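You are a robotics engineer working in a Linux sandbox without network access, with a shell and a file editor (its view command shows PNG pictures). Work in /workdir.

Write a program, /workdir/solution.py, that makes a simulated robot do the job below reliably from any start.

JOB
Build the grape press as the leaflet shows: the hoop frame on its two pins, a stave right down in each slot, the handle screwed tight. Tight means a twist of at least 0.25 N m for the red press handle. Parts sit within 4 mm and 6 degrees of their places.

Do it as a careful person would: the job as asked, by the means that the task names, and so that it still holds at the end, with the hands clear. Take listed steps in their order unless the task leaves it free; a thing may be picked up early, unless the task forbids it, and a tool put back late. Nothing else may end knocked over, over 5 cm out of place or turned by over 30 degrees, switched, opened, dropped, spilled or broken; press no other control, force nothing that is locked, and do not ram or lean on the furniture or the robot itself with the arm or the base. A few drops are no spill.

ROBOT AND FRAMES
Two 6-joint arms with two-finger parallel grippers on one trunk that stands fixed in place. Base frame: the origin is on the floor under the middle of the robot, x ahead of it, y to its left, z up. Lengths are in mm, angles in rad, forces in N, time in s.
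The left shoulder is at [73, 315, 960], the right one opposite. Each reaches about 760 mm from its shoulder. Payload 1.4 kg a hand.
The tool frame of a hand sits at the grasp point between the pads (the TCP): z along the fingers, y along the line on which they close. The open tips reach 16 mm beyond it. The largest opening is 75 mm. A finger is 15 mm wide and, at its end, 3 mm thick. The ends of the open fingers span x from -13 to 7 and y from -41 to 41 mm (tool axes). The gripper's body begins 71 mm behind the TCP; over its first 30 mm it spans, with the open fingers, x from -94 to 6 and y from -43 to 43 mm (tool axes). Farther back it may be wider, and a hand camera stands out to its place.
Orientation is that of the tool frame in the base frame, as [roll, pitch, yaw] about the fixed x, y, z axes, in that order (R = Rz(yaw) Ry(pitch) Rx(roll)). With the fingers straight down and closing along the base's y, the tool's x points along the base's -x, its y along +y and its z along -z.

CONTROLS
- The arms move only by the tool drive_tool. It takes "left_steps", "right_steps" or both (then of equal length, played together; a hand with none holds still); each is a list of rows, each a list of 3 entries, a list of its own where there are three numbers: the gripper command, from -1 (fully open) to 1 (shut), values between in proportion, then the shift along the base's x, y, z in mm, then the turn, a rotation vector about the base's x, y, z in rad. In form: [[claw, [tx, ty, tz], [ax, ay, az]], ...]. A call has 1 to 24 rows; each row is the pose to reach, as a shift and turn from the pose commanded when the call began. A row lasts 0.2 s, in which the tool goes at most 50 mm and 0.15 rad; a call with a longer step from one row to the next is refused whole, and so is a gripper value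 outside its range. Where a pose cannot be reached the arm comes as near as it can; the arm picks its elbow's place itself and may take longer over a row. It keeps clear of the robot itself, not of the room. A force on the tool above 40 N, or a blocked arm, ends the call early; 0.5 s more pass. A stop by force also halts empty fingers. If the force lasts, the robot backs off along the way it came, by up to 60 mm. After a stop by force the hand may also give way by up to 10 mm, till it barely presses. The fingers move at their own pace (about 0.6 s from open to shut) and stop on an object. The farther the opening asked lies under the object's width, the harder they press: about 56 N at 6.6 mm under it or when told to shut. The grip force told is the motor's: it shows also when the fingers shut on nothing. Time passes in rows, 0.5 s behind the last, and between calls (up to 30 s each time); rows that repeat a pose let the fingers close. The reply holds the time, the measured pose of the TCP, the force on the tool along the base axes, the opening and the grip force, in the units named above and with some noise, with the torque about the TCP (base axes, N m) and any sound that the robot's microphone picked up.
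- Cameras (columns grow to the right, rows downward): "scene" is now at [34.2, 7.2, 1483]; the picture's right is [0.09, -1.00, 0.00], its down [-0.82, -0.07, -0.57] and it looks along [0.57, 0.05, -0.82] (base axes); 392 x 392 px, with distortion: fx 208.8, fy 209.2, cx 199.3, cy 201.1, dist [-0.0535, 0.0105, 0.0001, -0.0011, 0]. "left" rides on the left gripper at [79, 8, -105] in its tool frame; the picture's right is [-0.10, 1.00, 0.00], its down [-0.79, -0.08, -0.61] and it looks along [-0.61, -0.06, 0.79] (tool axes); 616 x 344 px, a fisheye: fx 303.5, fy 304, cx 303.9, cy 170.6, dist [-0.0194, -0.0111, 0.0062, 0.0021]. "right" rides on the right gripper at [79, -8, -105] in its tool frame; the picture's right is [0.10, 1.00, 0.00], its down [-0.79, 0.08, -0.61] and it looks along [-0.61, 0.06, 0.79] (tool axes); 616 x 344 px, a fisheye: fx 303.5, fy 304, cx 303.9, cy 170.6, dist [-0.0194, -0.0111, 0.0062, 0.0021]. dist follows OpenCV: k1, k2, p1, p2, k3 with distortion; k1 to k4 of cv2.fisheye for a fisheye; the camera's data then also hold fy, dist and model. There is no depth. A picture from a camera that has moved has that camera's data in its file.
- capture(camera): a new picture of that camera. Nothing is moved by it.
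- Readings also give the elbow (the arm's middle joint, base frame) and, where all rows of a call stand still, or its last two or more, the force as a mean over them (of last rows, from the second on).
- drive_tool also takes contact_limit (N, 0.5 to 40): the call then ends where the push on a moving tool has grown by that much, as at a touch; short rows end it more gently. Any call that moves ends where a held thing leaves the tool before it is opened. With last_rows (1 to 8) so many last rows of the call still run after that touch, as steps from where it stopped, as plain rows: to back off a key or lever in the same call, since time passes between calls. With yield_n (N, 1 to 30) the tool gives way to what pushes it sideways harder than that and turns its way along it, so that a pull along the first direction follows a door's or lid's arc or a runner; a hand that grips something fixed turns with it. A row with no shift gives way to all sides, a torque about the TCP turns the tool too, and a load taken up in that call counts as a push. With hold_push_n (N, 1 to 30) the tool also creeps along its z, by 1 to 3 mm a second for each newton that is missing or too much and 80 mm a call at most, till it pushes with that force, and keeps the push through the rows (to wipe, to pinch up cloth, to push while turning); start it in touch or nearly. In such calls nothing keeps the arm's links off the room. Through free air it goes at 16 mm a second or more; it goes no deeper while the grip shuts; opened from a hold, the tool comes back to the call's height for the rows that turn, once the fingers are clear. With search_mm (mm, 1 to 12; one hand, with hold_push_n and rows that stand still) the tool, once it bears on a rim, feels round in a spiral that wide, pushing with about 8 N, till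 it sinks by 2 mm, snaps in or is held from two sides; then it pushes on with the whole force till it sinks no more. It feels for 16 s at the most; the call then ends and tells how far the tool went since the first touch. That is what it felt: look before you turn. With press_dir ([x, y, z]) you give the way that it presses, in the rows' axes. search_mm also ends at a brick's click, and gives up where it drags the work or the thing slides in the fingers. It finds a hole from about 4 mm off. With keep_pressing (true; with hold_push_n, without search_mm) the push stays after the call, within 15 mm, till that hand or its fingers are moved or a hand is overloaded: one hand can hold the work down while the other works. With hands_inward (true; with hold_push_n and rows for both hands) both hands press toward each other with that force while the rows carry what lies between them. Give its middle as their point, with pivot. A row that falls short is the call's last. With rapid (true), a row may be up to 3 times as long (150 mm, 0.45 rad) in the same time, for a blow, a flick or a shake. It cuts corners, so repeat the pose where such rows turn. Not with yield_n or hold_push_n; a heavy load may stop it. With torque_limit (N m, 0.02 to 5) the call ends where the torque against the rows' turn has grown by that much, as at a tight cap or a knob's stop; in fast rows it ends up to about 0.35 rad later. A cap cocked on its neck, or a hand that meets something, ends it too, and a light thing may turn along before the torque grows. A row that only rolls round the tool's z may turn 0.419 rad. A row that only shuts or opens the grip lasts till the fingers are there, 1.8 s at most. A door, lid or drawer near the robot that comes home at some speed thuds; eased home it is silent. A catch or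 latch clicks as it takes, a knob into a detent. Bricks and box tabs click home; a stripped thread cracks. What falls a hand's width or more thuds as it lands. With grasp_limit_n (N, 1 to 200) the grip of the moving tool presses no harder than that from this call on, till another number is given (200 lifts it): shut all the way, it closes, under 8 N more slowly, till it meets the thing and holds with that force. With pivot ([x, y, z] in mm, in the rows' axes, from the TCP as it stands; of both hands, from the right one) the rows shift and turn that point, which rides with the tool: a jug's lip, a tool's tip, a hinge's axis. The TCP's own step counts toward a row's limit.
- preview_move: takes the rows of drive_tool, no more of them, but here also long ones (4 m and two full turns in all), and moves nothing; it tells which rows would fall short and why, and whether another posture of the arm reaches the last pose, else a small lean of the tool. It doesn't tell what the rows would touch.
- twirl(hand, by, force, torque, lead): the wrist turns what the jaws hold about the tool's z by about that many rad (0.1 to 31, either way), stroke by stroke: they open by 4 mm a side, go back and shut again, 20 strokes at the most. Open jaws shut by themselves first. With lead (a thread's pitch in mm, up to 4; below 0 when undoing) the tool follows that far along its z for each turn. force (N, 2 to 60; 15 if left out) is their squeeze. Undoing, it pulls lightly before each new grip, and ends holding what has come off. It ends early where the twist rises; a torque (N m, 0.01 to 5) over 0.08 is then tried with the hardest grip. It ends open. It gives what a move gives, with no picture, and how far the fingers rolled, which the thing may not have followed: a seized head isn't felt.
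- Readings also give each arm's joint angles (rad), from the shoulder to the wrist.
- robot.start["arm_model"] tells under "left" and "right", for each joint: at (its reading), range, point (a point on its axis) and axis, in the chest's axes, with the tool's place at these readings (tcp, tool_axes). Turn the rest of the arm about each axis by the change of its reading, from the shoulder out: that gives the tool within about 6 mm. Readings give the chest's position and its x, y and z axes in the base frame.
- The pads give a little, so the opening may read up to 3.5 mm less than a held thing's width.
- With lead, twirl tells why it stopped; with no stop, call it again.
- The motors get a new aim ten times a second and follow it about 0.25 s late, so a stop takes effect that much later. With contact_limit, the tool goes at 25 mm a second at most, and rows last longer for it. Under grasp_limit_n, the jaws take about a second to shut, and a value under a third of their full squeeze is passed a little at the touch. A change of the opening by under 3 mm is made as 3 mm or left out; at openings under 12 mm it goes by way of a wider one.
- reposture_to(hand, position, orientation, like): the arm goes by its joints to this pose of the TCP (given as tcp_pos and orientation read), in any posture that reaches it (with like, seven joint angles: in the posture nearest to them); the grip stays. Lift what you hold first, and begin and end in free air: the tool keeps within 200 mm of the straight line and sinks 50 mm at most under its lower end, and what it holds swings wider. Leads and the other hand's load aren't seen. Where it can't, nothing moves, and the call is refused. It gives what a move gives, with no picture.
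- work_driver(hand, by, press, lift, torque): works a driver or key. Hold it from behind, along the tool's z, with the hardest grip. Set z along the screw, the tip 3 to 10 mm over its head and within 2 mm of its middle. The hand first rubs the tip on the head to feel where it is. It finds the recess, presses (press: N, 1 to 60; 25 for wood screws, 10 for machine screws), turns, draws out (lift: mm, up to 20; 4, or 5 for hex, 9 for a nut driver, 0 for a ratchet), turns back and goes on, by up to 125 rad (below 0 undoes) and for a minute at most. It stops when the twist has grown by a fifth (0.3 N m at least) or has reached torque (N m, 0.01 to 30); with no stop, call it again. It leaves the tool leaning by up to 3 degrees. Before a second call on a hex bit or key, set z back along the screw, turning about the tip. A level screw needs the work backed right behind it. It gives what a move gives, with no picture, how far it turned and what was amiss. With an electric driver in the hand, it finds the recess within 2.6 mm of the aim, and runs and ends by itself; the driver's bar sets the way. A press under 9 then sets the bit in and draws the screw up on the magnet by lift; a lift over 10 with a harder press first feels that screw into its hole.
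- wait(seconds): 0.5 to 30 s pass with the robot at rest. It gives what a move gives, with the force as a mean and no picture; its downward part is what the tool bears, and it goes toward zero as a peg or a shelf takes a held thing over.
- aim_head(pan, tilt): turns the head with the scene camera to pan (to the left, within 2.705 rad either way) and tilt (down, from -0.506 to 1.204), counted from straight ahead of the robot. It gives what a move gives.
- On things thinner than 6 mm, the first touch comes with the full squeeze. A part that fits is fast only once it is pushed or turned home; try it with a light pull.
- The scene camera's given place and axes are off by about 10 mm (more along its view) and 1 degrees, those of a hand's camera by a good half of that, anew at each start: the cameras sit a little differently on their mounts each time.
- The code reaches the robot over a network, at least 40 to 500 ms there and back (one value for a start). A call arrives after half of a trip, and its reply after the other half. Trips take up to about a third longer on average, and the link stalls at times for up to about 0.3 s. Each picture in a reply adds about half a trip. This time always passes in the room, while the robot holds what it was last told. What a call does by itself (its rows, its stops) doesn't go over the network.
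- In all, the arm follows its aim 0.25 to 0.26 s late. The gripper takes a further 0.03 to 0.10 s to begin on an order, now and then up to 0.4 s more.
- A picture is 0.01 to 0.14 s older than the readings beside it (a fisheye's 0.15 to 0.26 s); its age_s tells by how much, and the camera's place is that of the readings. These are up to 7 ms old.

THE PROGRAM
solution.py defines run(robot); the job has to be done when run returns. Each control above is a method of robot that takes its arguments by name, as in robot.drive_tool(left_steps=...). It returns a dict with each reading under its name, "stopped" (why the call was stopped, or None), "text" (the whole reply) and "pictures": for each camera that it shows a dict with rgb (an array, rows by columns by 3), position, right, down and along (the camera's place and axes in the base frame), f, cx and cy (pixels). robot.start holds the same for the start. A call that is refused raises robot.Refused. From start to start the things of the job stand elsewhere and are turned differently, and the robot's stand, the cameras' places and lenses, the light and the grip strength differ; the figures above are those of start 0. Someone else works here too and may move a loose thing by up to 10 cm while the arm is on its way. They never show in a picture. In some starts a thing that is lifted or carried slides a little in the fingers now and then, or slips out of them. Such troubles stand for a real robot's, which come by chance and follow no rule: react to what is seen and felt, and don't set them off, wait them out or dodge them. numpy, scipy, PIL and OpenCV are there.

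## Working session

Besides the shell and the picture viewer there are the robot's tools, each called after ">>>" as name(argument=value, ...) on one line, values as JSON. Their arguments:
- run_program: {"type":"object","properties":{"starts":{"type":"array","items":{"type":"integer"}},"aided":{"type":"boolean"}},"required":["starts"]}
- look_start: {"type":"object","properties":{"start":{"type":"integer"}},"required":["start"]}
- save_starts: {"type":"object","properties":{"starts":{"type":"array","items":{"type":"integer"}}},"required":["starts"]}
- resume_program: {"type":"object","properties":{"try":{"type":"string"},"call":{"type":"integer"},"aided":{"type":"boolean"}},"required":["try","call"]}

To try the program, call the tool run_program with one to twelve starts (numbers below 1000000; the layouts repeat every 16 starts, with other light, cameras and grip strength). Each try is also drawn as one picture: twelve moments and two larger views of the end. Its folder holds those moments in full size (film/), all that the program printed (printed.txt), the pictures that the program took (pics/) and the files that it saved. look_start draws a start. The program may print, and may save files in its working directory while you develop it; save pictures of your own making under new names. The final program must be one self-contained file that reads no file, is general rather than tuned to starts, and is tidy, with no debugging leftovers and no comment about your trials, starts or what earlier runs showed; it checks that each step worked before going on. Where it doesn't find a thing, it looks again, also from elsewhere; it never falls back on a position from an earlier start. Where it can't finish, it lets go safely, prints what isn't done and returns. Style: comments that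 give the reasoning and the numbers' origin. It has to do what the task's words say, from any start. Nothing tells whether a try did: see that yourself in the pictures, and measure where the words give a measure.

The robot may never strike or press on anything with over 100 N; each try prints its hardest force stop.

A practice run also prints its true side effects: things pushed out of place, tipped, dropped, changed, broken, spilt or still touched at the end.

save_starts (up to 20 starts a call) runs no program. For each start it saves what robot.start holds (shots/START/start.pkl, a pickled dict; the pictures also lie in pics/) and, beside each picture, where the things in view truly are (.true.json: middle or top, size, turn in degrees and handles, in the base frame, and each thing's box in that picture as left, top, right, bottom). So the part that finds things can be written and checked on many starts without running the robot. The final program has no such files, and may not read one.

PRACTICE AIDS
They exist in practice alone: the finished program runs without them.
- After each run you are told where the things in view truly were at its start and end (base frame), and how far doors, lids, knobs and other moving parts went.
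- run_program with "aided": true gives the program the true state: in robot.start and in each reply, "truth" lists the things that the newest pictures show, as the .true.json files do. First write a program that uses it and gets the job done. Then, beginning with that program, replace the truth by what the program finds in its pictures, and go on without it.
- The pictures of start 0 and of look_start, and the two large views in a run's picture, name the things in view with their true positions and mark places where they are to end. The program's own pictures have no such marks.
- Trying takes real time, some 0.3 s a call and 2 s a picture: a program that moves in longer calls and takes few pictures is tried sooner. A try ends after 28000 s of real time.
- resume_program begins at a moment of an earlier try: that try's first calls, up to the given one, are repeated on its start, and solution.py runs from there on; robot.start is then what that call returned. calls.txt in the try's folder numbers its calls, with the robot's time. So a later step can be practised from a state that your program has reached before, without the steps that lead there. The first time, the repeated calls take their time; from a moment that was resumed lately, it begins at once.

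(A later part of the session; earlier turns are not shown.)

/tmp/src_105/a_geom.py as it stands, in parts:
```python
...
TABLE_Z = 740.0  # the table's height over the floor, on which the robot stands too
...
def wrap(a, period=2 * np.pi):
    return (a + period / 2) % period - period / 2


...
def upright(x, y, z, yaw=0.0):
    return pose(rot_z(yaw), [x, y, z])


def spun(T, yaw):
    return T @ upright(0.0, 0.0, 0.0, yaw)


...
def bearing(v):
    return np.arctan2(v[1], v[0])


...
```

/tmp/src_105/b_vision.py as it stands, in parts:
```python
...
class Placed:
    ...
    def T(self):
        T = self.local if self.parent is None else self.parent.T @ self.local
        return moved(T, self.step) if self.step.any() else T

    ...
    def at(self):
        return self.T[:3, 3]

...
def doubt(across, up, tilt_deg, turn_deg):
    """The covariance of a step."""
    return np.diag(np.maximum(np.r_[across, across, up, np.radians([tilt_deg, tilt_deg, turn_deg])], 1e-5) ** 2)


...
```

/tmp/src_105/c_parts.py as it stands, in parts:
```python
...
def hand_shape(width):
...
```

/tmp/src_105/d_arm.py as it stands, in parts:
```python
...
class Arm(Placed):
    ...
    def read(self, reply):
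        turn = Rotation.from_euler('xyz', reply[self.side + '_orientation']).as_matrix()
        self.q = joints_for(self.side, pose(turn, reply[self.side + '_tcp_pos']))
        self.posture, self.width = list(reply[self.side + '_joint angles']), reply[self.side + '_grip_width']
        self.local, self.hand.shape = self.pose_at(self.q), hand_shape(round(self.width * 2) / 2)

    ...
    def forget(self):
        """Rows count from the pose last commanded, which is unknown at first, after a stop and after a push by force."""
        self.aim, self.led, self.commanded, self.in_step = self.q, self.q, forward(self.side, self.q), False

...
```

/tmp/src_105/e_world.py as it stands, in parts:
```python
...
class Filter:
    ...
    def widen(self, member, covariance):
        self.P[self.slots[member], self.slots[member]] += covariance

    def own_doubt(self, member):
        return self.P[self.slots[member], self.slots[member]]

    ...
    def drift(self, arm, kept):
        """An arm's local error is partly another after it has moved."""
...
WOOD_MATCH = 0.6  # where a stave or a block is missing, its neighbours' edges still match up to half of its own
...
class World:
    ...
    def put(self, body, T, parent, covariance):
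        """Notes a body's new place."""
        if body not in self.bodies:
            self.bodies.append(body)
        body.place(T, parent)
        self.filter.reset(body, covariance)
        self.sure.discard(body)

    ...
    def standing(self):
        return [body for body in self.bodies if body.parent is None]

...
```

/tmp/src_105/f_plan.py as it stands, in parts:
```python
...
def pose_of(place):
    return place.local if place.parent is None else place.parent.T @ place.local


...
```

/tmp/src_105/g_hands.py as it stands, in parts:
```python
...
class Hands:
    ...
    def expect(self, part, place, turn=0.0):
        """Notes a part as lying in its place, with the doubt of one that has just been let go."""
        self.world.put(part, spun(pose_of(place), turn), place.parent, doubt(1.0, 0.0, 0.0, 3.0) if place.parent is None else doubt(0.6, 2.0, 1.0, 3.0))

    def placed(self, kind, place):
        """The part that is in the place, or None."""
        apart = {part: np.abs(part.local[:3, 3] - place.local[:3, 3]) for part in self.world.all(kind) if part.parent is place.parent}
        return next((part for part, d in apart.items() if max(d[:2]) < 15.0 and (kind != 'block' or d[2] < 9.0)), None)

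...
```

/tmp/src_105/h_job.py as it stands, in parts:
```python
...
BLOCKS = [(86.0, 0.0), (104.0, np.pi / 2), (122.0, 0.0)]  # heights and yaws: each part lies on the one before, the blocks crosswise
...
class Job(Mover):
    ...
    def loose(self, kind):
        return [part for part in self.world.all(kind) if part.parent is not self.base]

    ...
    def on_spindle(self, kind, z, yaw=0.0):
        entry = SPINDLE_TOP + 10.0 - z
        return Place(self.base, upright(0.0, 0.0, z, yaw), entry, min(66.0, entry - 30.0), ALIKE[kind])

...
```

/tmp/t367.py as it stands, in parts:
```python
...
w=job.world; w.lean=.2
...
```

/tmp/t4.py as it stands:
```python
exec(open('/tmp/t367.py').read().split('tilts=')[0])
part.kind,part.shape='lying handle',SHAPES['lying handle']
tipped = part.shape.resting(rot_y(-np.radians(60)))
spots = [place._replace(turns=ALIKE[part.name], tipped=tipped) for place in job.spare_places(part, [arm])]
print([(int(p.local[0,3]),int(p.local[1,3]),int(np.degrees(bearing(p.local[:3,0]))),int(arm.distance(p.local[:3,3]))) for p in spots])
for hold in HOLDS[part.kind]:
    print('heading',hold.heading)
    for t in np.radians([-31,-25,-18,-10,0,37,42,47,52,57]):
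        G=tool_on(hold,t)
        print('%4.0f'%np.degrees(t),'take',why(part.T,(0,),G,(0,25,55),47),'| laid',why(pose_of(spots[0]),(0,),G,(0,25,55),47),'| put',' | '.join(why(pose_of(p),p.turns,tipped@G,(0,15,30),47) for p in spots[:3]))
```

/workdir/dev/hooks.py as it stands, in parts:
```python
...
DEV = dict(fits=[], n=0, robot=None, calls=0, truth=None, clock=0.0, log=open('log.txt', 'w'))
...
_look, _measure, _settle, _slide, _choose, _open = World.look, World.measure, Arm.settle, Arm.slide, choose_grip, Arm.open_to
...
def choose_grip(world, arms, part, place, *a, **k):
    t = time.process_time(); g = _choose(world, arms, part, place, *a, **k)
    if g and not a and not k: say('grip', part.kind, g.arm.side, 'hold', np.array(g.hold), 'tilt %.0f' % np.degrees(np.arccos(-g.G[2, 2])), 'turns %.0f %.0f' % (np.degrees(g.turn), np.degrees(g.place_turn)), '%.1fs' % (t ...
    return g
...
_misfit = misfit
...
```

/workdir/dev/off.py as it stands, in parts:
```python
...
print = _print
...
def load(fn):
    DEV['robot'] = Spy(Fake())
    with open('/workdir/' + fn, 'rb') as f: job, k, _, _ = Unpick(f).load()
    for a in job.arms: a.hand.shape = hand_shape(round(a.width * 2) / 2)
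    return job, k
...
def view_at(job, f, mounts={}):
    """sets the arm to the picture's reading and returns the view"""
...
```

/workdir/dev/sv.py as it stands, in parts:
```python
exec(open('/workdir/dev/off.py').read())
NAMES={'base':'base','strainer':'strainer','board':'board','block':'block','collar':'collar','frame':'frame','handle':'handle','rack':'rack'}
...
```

View /workdir/dev/end105.png

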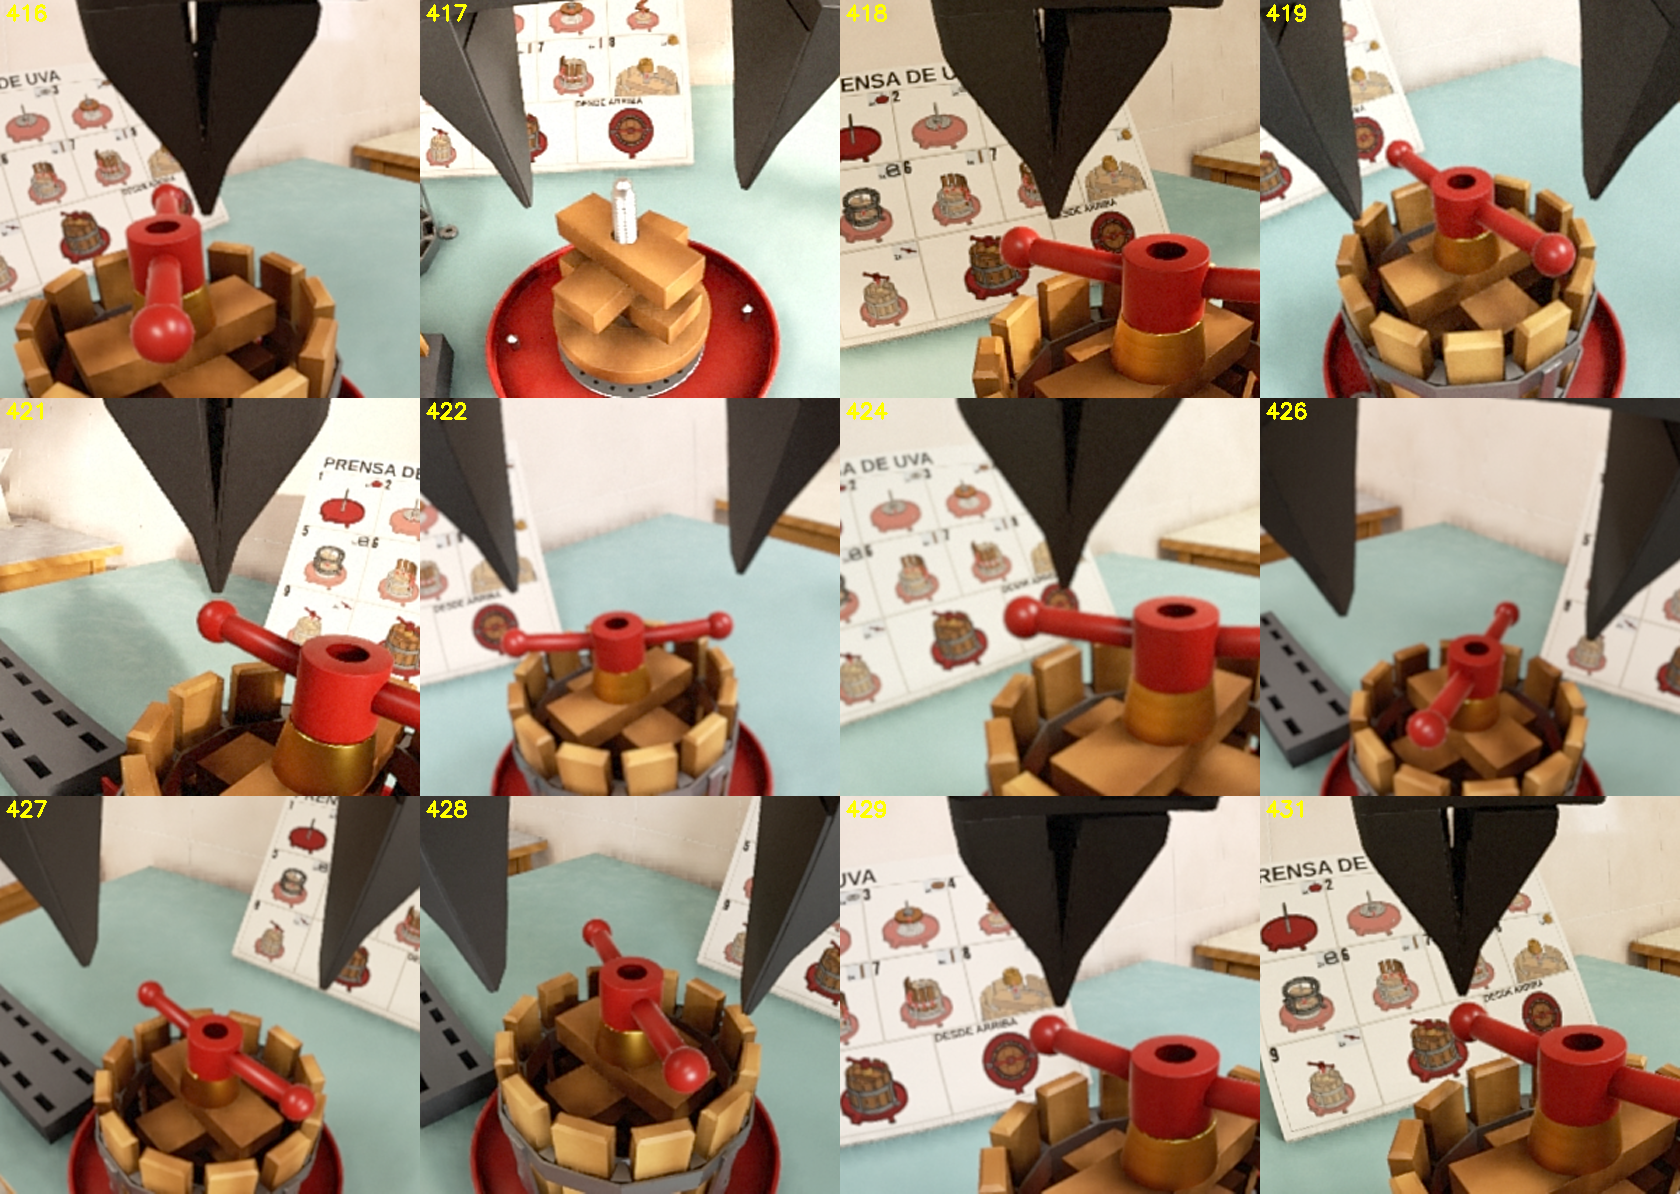

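View /workdir/dev/m.png

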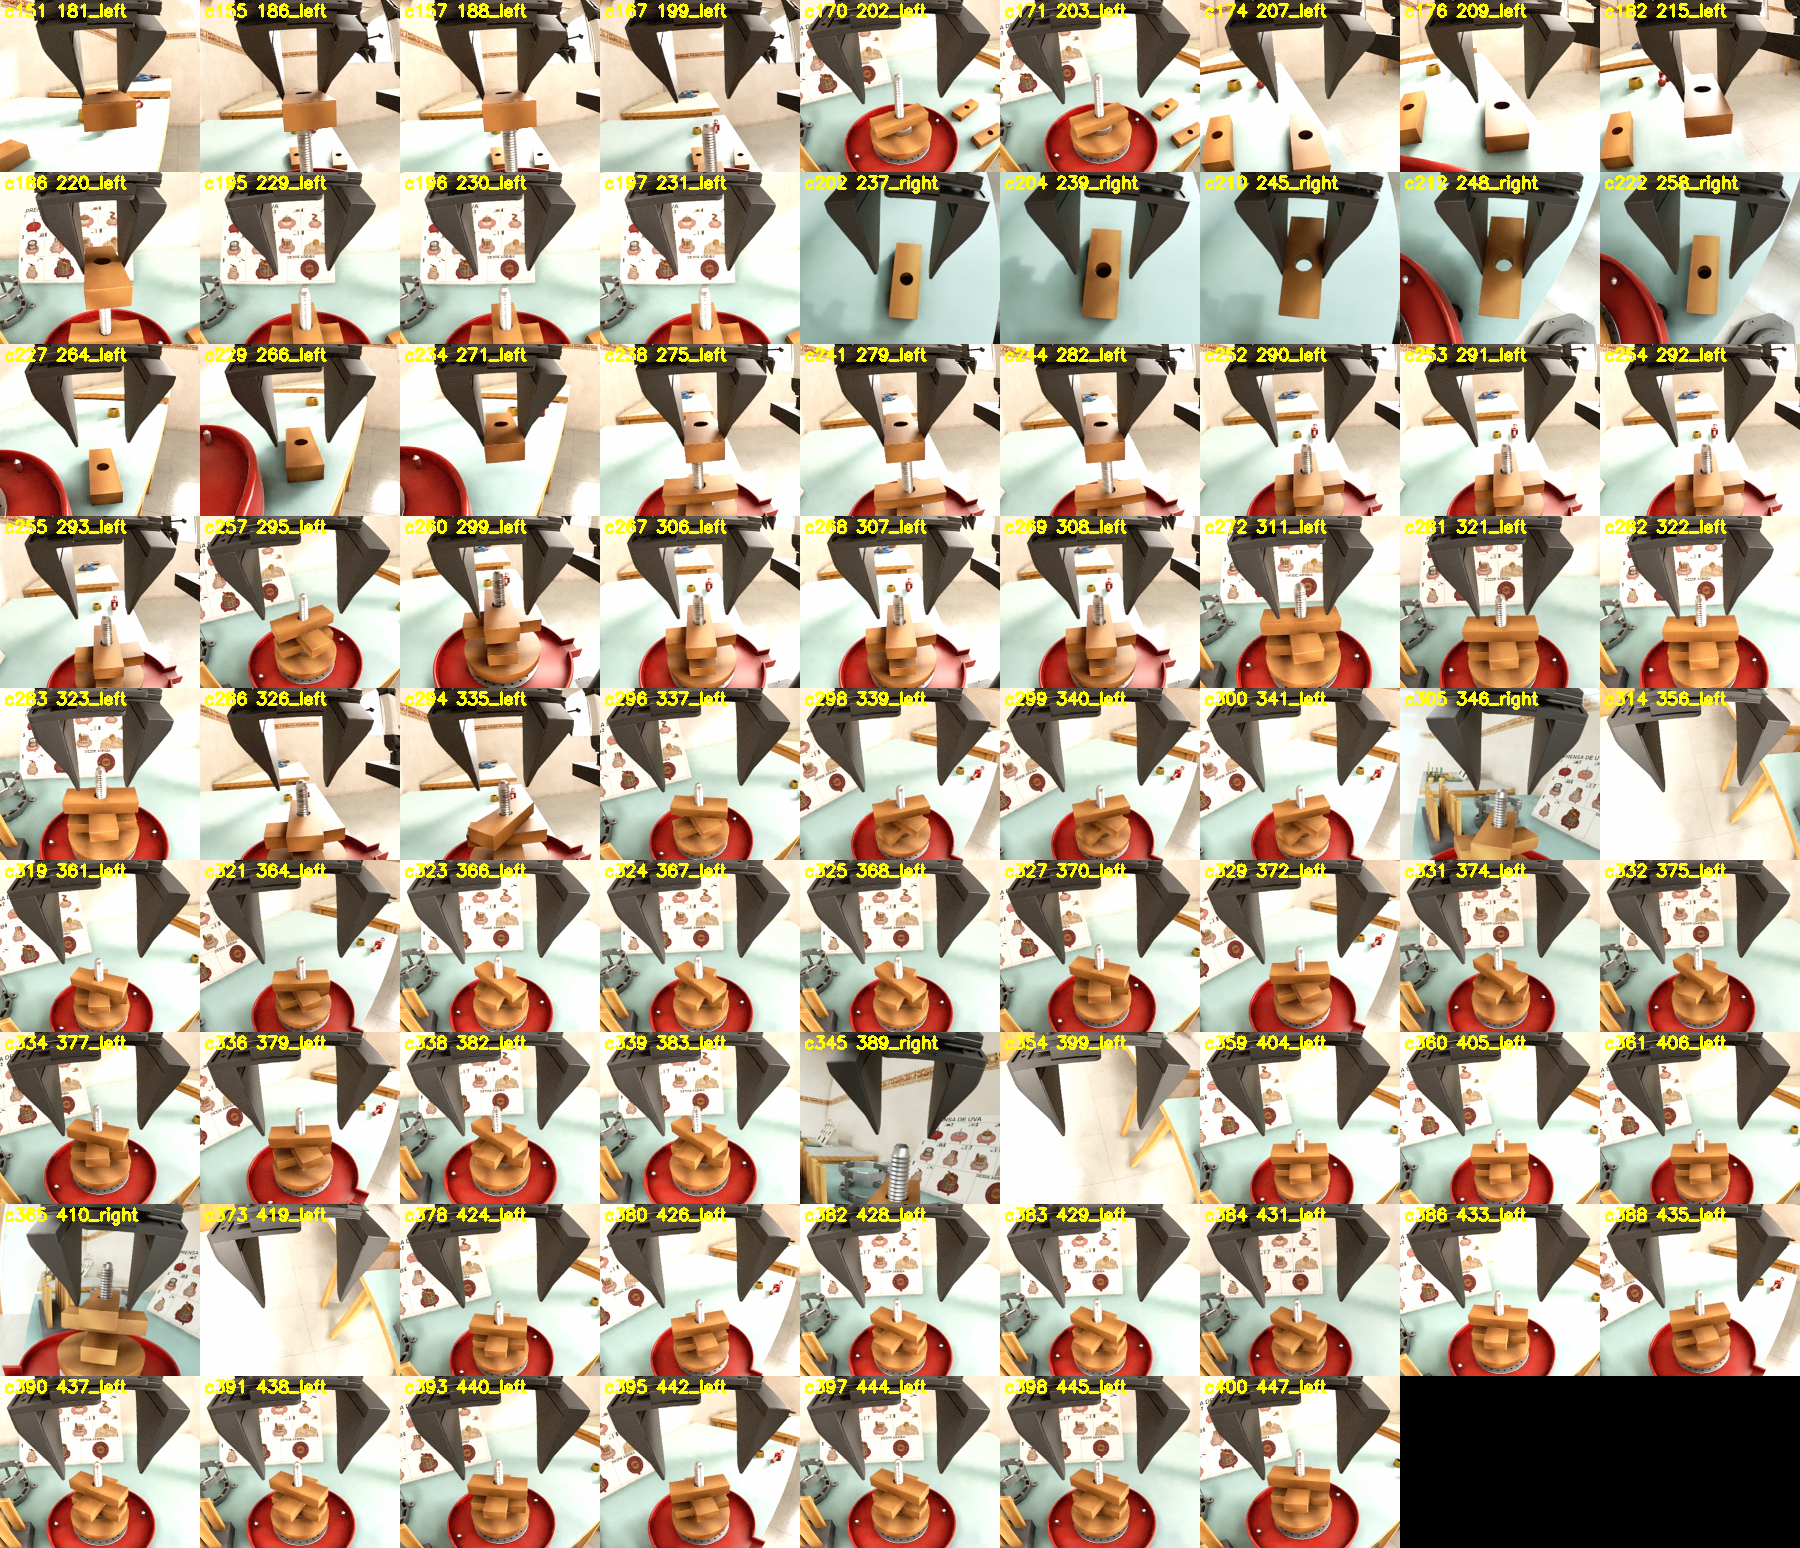

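```bash
cd /workdir && cat > /tmp/t3.py <<'E'
exec(open('/workdir/dev/off.py').read())
R='/workdir/runs/105_start417/pics/'
job,k=load('runs/103_start401/ck06.pkl'); w=job.world; b=job.base
print('base',b.at,np.degrees(b.yaw))
w.put(b,upright(b.at[0]-7,b.at[1]-27,TABLE_Z,b.yaw-np.radians(9)),None,doubt(10.,0.2,0.05,2.))
places=[job.on_spindle('block',z,y) for z,y in BLOCKS]
job.expect(job.loose('block')[0],places[2])
for o in w.standing():
    if o is not b: w.forget(o)
for a in job.arms: w.filter.widen(w.eyes[a.side],doubt(6.,6.,.6,.6))
w.teal={}
def see(n,k=None,width=48.):
    f=glob.glob(R+'%d_*.json'%n)[0]; name=f.split('_')[-1][:-5]; arm=next(a for a in job.arms if a.side==name)
    v=view_at(job,f); w.filter.drift(arm,0.5); arm.width=width; arm.hand.shape=hand_shape(width); w.capture=lambda arm=None: v; DEV['m']=[]
    if k is None: _look(w,arm); print(n,'base %.2f'%b.match,b.at,'%.1f'%np.degrees(b.yaw),'hand yaw %.1f'%np.degrees(wrap(bearing(arm.T[:3,1])-b.yaw-np.pi/2,np.pi)),'tilt %.0f'%np.degrees(np.arccos(-arm.T[2,2]))); return
    blk=job.placed('block',places[k]); was=_misfit(blk,places[k])[2]
    w.put(blk,spun(pose_of(places[k]),was),b,doubt(0.6,0.5,0.3,5.0)); T=blk.local.copy()
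    ok=blk in _look(w,arm,blk)[1] and blk.match>WOOD_MATCH
    print('  ',n,'block',k,ok,'match %.2f/%d'%(blk.match,blk.seen),'off %.1f'%np.degrees(_misfit(blk,places[k])[2]),'sd %.1f'%np.degrees(np.sqrt(w.filter.own_doubt(blk)[5,5])))
    if not ok: w.put(blk,b.T@T,b,doubt(0.6,0.5,0.3,5.0))
for _ in range(3): see(295,None,75.)
for n,k,wd in [(291,2,48),(292,1,48),(293,0,48),(295,0,75),(295,1,75),(295,2,75),(299,None,45),(306,None,45),(306,2,45),(307,1,45),(308,0,45),(311,None,45),(321,None,45),(321,2,45),(322,1,45),(323,0,45),(326,None,45),(326,2,45),(335,None,45),(335,2,45),(337,2,75),(339,2,75),(340,1,75),(341,0,75)]: see(n,k,float(wd))
ims=[cv2.resize(cv2.imread(glob.glob(R+'%d_*.png'%n)[0])[::-1,::-1][100:,190:430],None,fx=1.8,fy=1.8,interpolation=cv2.INTER_CUBIC) for n in (295,299,306,311,321,326,335,339)]
cv2.imwrite('/workdir/dev/m.png',np.vstack([np.hstack(ims[:4]),np.hstack(ims[4:])]))
E
timeout 120 python /tmp/t3.py; sed -n 284,295p runs/105_start417/calls.txt
```

```text
base [541.5 124.1 740.1] -79.34879914935057
295 base 0.61 [534.8  96.6 740. ] -86.5 hand yaw 64.7 tilt 23
295 base 0.62 [534.7  96.6 740. ] -86.4 hand yaw 64.6 tilt 23
295 base 0.62 [534.6  96.6 740. ] -86.4 hand yaw 64.6 tilt 23
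   291 block 2 True match 0.96/118 off -1.6 sd 0.4
   292 block 1 True match 0.90/93 off 0.7 sd 1.0
   293 block 0 False match 0.88/16 off -3.1 sd 0.9
   295 block 0 True match 0.84/55 off -4.9 sd 0.7
   295 block 1 True match 0.85/82 off 0.6 sd 0.7
   295 block 2 True match 0.82/151 off -1.8 sd 0.6
299 base 0.67 [536.2  97.  740.2] -87.4 hand yaw -1.3 tilt 25
306 base 0.62 [537.6  97.1 740.2] -87.4 hand yaw 0.5 tilt 25
   306 block 2 True match 0.94/119 off -5.4 sd 0.4
   307 block 1 True match 0.87/93 off 1.0 sd 0.6
   308 block 0 True match 0.98/46 off -4.6 sd 0.8
311 base 0.72 [537.1  97.3 740.2] -84.1 hand yaw 87.8 tilt 26
321 base 0.65 [536.7  97.6 740.2] -88.0 hand yaw -89.4 tilt 25
   321 block 2 True match 0.92/131 off -6.4 sd 0.6
   322 block 1 True match 0.87/68 off -1.3 sd 0.5
   323 block 0 True match 0.87/63 off -2.9 sd 0.5
326 base 0.75 [535.7  97.4 740.3] -88.0 hand yaw -2.6 tilt 42
   326 block 2 True match 0.71/118 off -6.6 sd 0.3
335 base 0.49 [533.8  95.7 740.3] -89.1 hand yaw 1.2 tilt 43
   335 block 2 False match 0.23/153 off -6.6 sd 5.0
   337 block 2 False match 0.27/126 off -6.6 sd 5.0
   339 block 2 True match 0.94/153 off -36.4 sd 0.9
   340 block 1 True match 0.89/74 off -2.3 sd 0.6
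   341 block 0 True match 0.68/69 off -2.4 sd 0.9
284 540.0 s drive_tool
285 543.3 s drive_tool
286 543.4 s capture
287 545.5 s drive_tool
288 547.3 s drive_tool
289 548.1 s drive_tool
290 549.4 s drive_tool
291 550.8 s drive_tool
292 552.0 s drive_tool
293 553.6 s drive_tool
294 553.6 s capture
295 559.2 s drive_tool
```

View /workdir/dev/m.png

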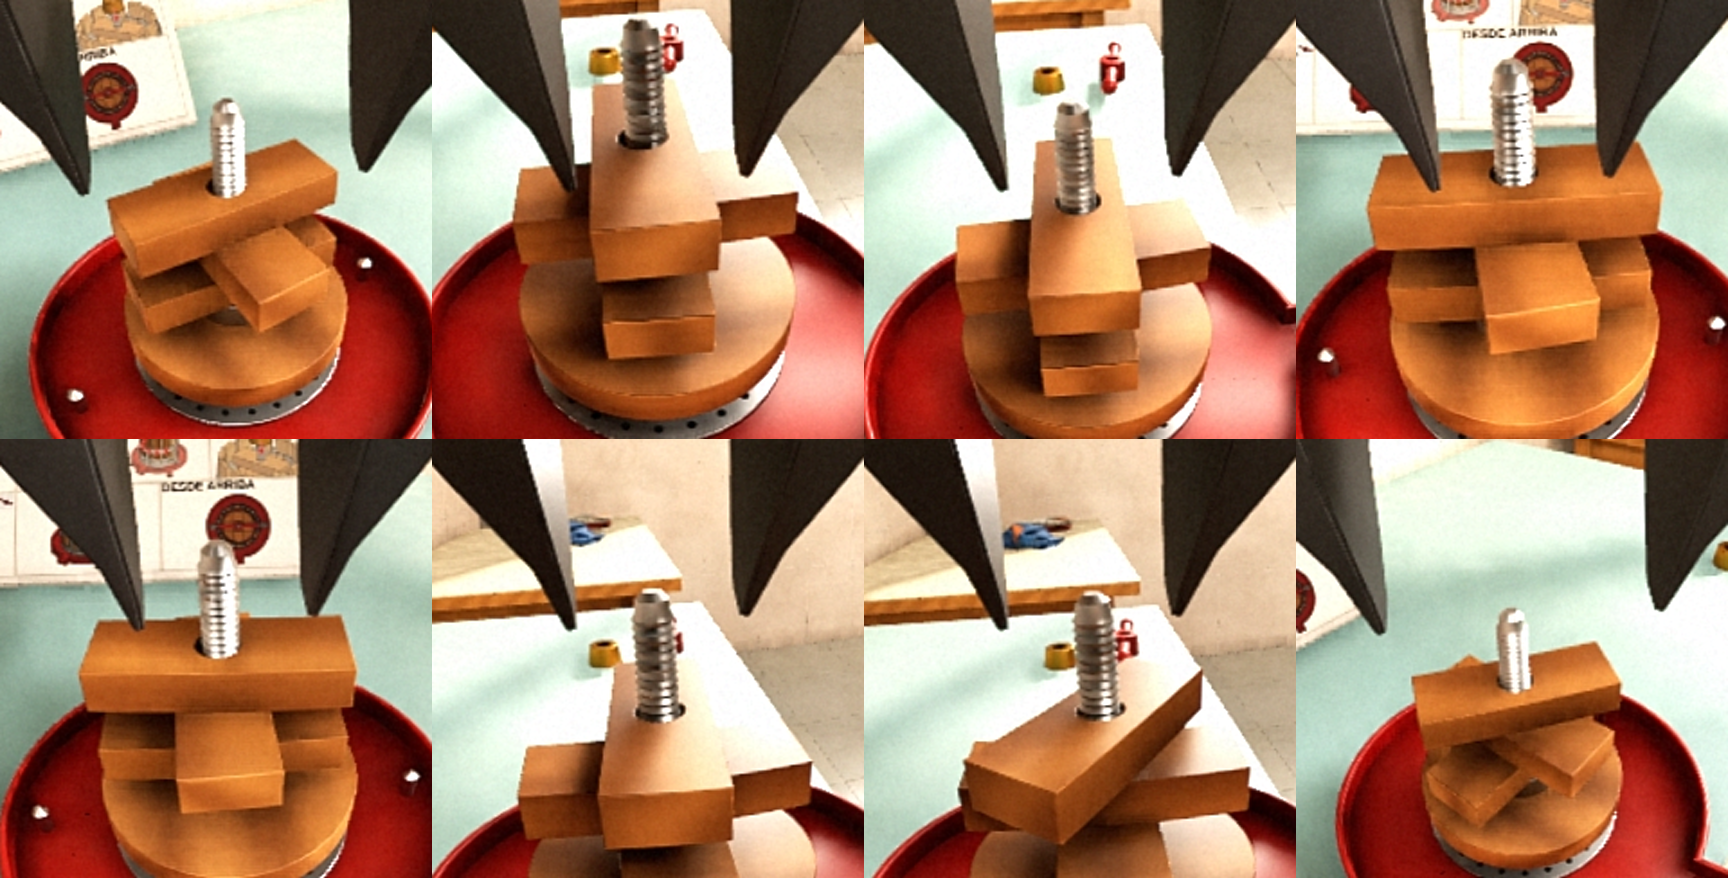

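```bash
cd /workdir && sed -n '1,/^for _ in range(3): see(295/p' /tmp/t3.py > /tmp/t4.py && cat >> /tmp/t4.py <<'E'
def setall(offs):
    for p,o in zip(places,offs): w.put(job.placed('block',p),spun(pose_of(p),np.radians(o)),b,doubt(0.6,0.5,0.3,5.0))
def ori(n,k):
    blk=job.placed('block',places[k]); w.unturned.add(blk); see(n,k,75.); w.unturned.discard(blk)
for group in [(361,364,366),(404,),(424,426,428)]:
    for n in group:
        setall([0,0,0]); see(n,None,75.)
        for k in (2,1,0): ori(n,k)
print('true yaws given')
for n in (424,426,428):
    setall([-48,-46,-52]); see(n,None,75.)
    for k in (2,1,0): see(n,k,75.)
E
timeout 150 python /tmp/t4.py
```

```text
base [541.5 124.1 740.1] -79.34879914935057
295 base 0.61 [534.8  96.6 740. ] -86.5 hand yaw 64.7 tilt 23
295 base 0.62 [534.7  96.6 740. ] -86.4 hand yaw 64.6 tilt 23
295 base 0.62 [534.6  96.6 740. ] -86.4 hand yaw 64.6 tilt 23
361 base 0.46 [534.6  96.7 740. ] -86.4 hand yaw 63.9 tilt 23
   361 block 2 False match 0.12/152 off 0.0 sd 5.0
   361 block 1 True match 0.78/85 off -32.6 sd 0.7
   361 block 0 False match 0.16/82 off 0.0 sd 5.0
364 base 0.42 [534.2  96.8 740. ] -86.4 hand yaw 41.4 tilt 23
   364 block 2 False match 0.19/151 off 0.0 sd 5.0
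   364 block 1 True match 0.66/88 off -33.0 sd 0.8
   364 block 0 False match 0.14/76 off 0.0 sd 5.0
366 base 0.47 [534.1  96.7 740. ] -86.5 hand yaw 86.9 tilt 23
   366 block 2 True match 0.91/151 off -54.6 sd 0.5
   366 block 1 True match 0.82/91 off -32.2 sd 0.4
   366 block 0 True match 0.91/81 off -33.4 sd 0.7
404 base 0.47 [534.1  96.8 740. ] -86.5 hand yaw 63.8 tilt 23
   404 block 2 False match 0.24/153 off 0.0 sd 5.0
   404 block 1 True match 0.90/68 off -31.5 sd 0.5
   404 block 0 False match 0.13/82 off 0.0 sd 5.0
424 base 0.46 [534.1  96.8 740. ] -86.6 hand yaw 63.9 tilt 23
   424 block 2 True match 0.89/142 off -41.0 sd 0.7
   424 block 1 False match 0.13/90 off -0.0 sd 5.0
   424 block 0 True match 0.68/55 off -39.2 sd 0.8
426 base 0.41 [534.1  96.9 740. ] -86.6 hand yaw 40.9 tilt 23
   426 block 2 False match 0.15/151 off 0.0 sd 5.0
   426 block 1 False match 0.19/100 off -0.0 sd 5.0
   426 block 0 False match 0.19/75 off 0.0 sd 5.0
428 base 0.53 [534.1  97.  740. ] -86.6 hand yaw 86.9 tilt 23
   428 block 2 True match 0.90/152 off -42.1 sd 0.5
   428 block 1 False match 0.17/89 off -0.0 sd 5.0
   428 block 0 True match 0.64/83 off -39.9 sd 0.6
true yaws given
424 base 0.64 [533.9  97.7 740. ] -79.5 hand yaw 56.6 tilt 23
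   424 block 2 True match 0.91/144 off -48.8 sd 0.6
   424 block 1 True match 0.81/90 off -45.9 sd 0.5
   424 block 0 True match 0.90/63 off -47.0 sd 0.6
426 base 0.71 [533.7  98.1 740. ] -79.0 hand yaw 33.3 tilt 22
   426 block 2 True match 0.91/140 off -49.6 sd 0.6
   426 block 1 True match 0.85/86 off -46.4 sd 0.5
   426 block 0 True match 0.76/56 off -47.1 sd 0.6
428 base 0.64 [533.9  98.2 740. ] -78.9 hand yaw 79.1 tilt 23
   428 block 2 True match 0.91/152 off -49.7 sd 0.5
   428 block 1 True match 0.82/94 off -46.9 sd 0.5
   428 block 0 True match 0.77/81 off -47.4 sd 0.5
```

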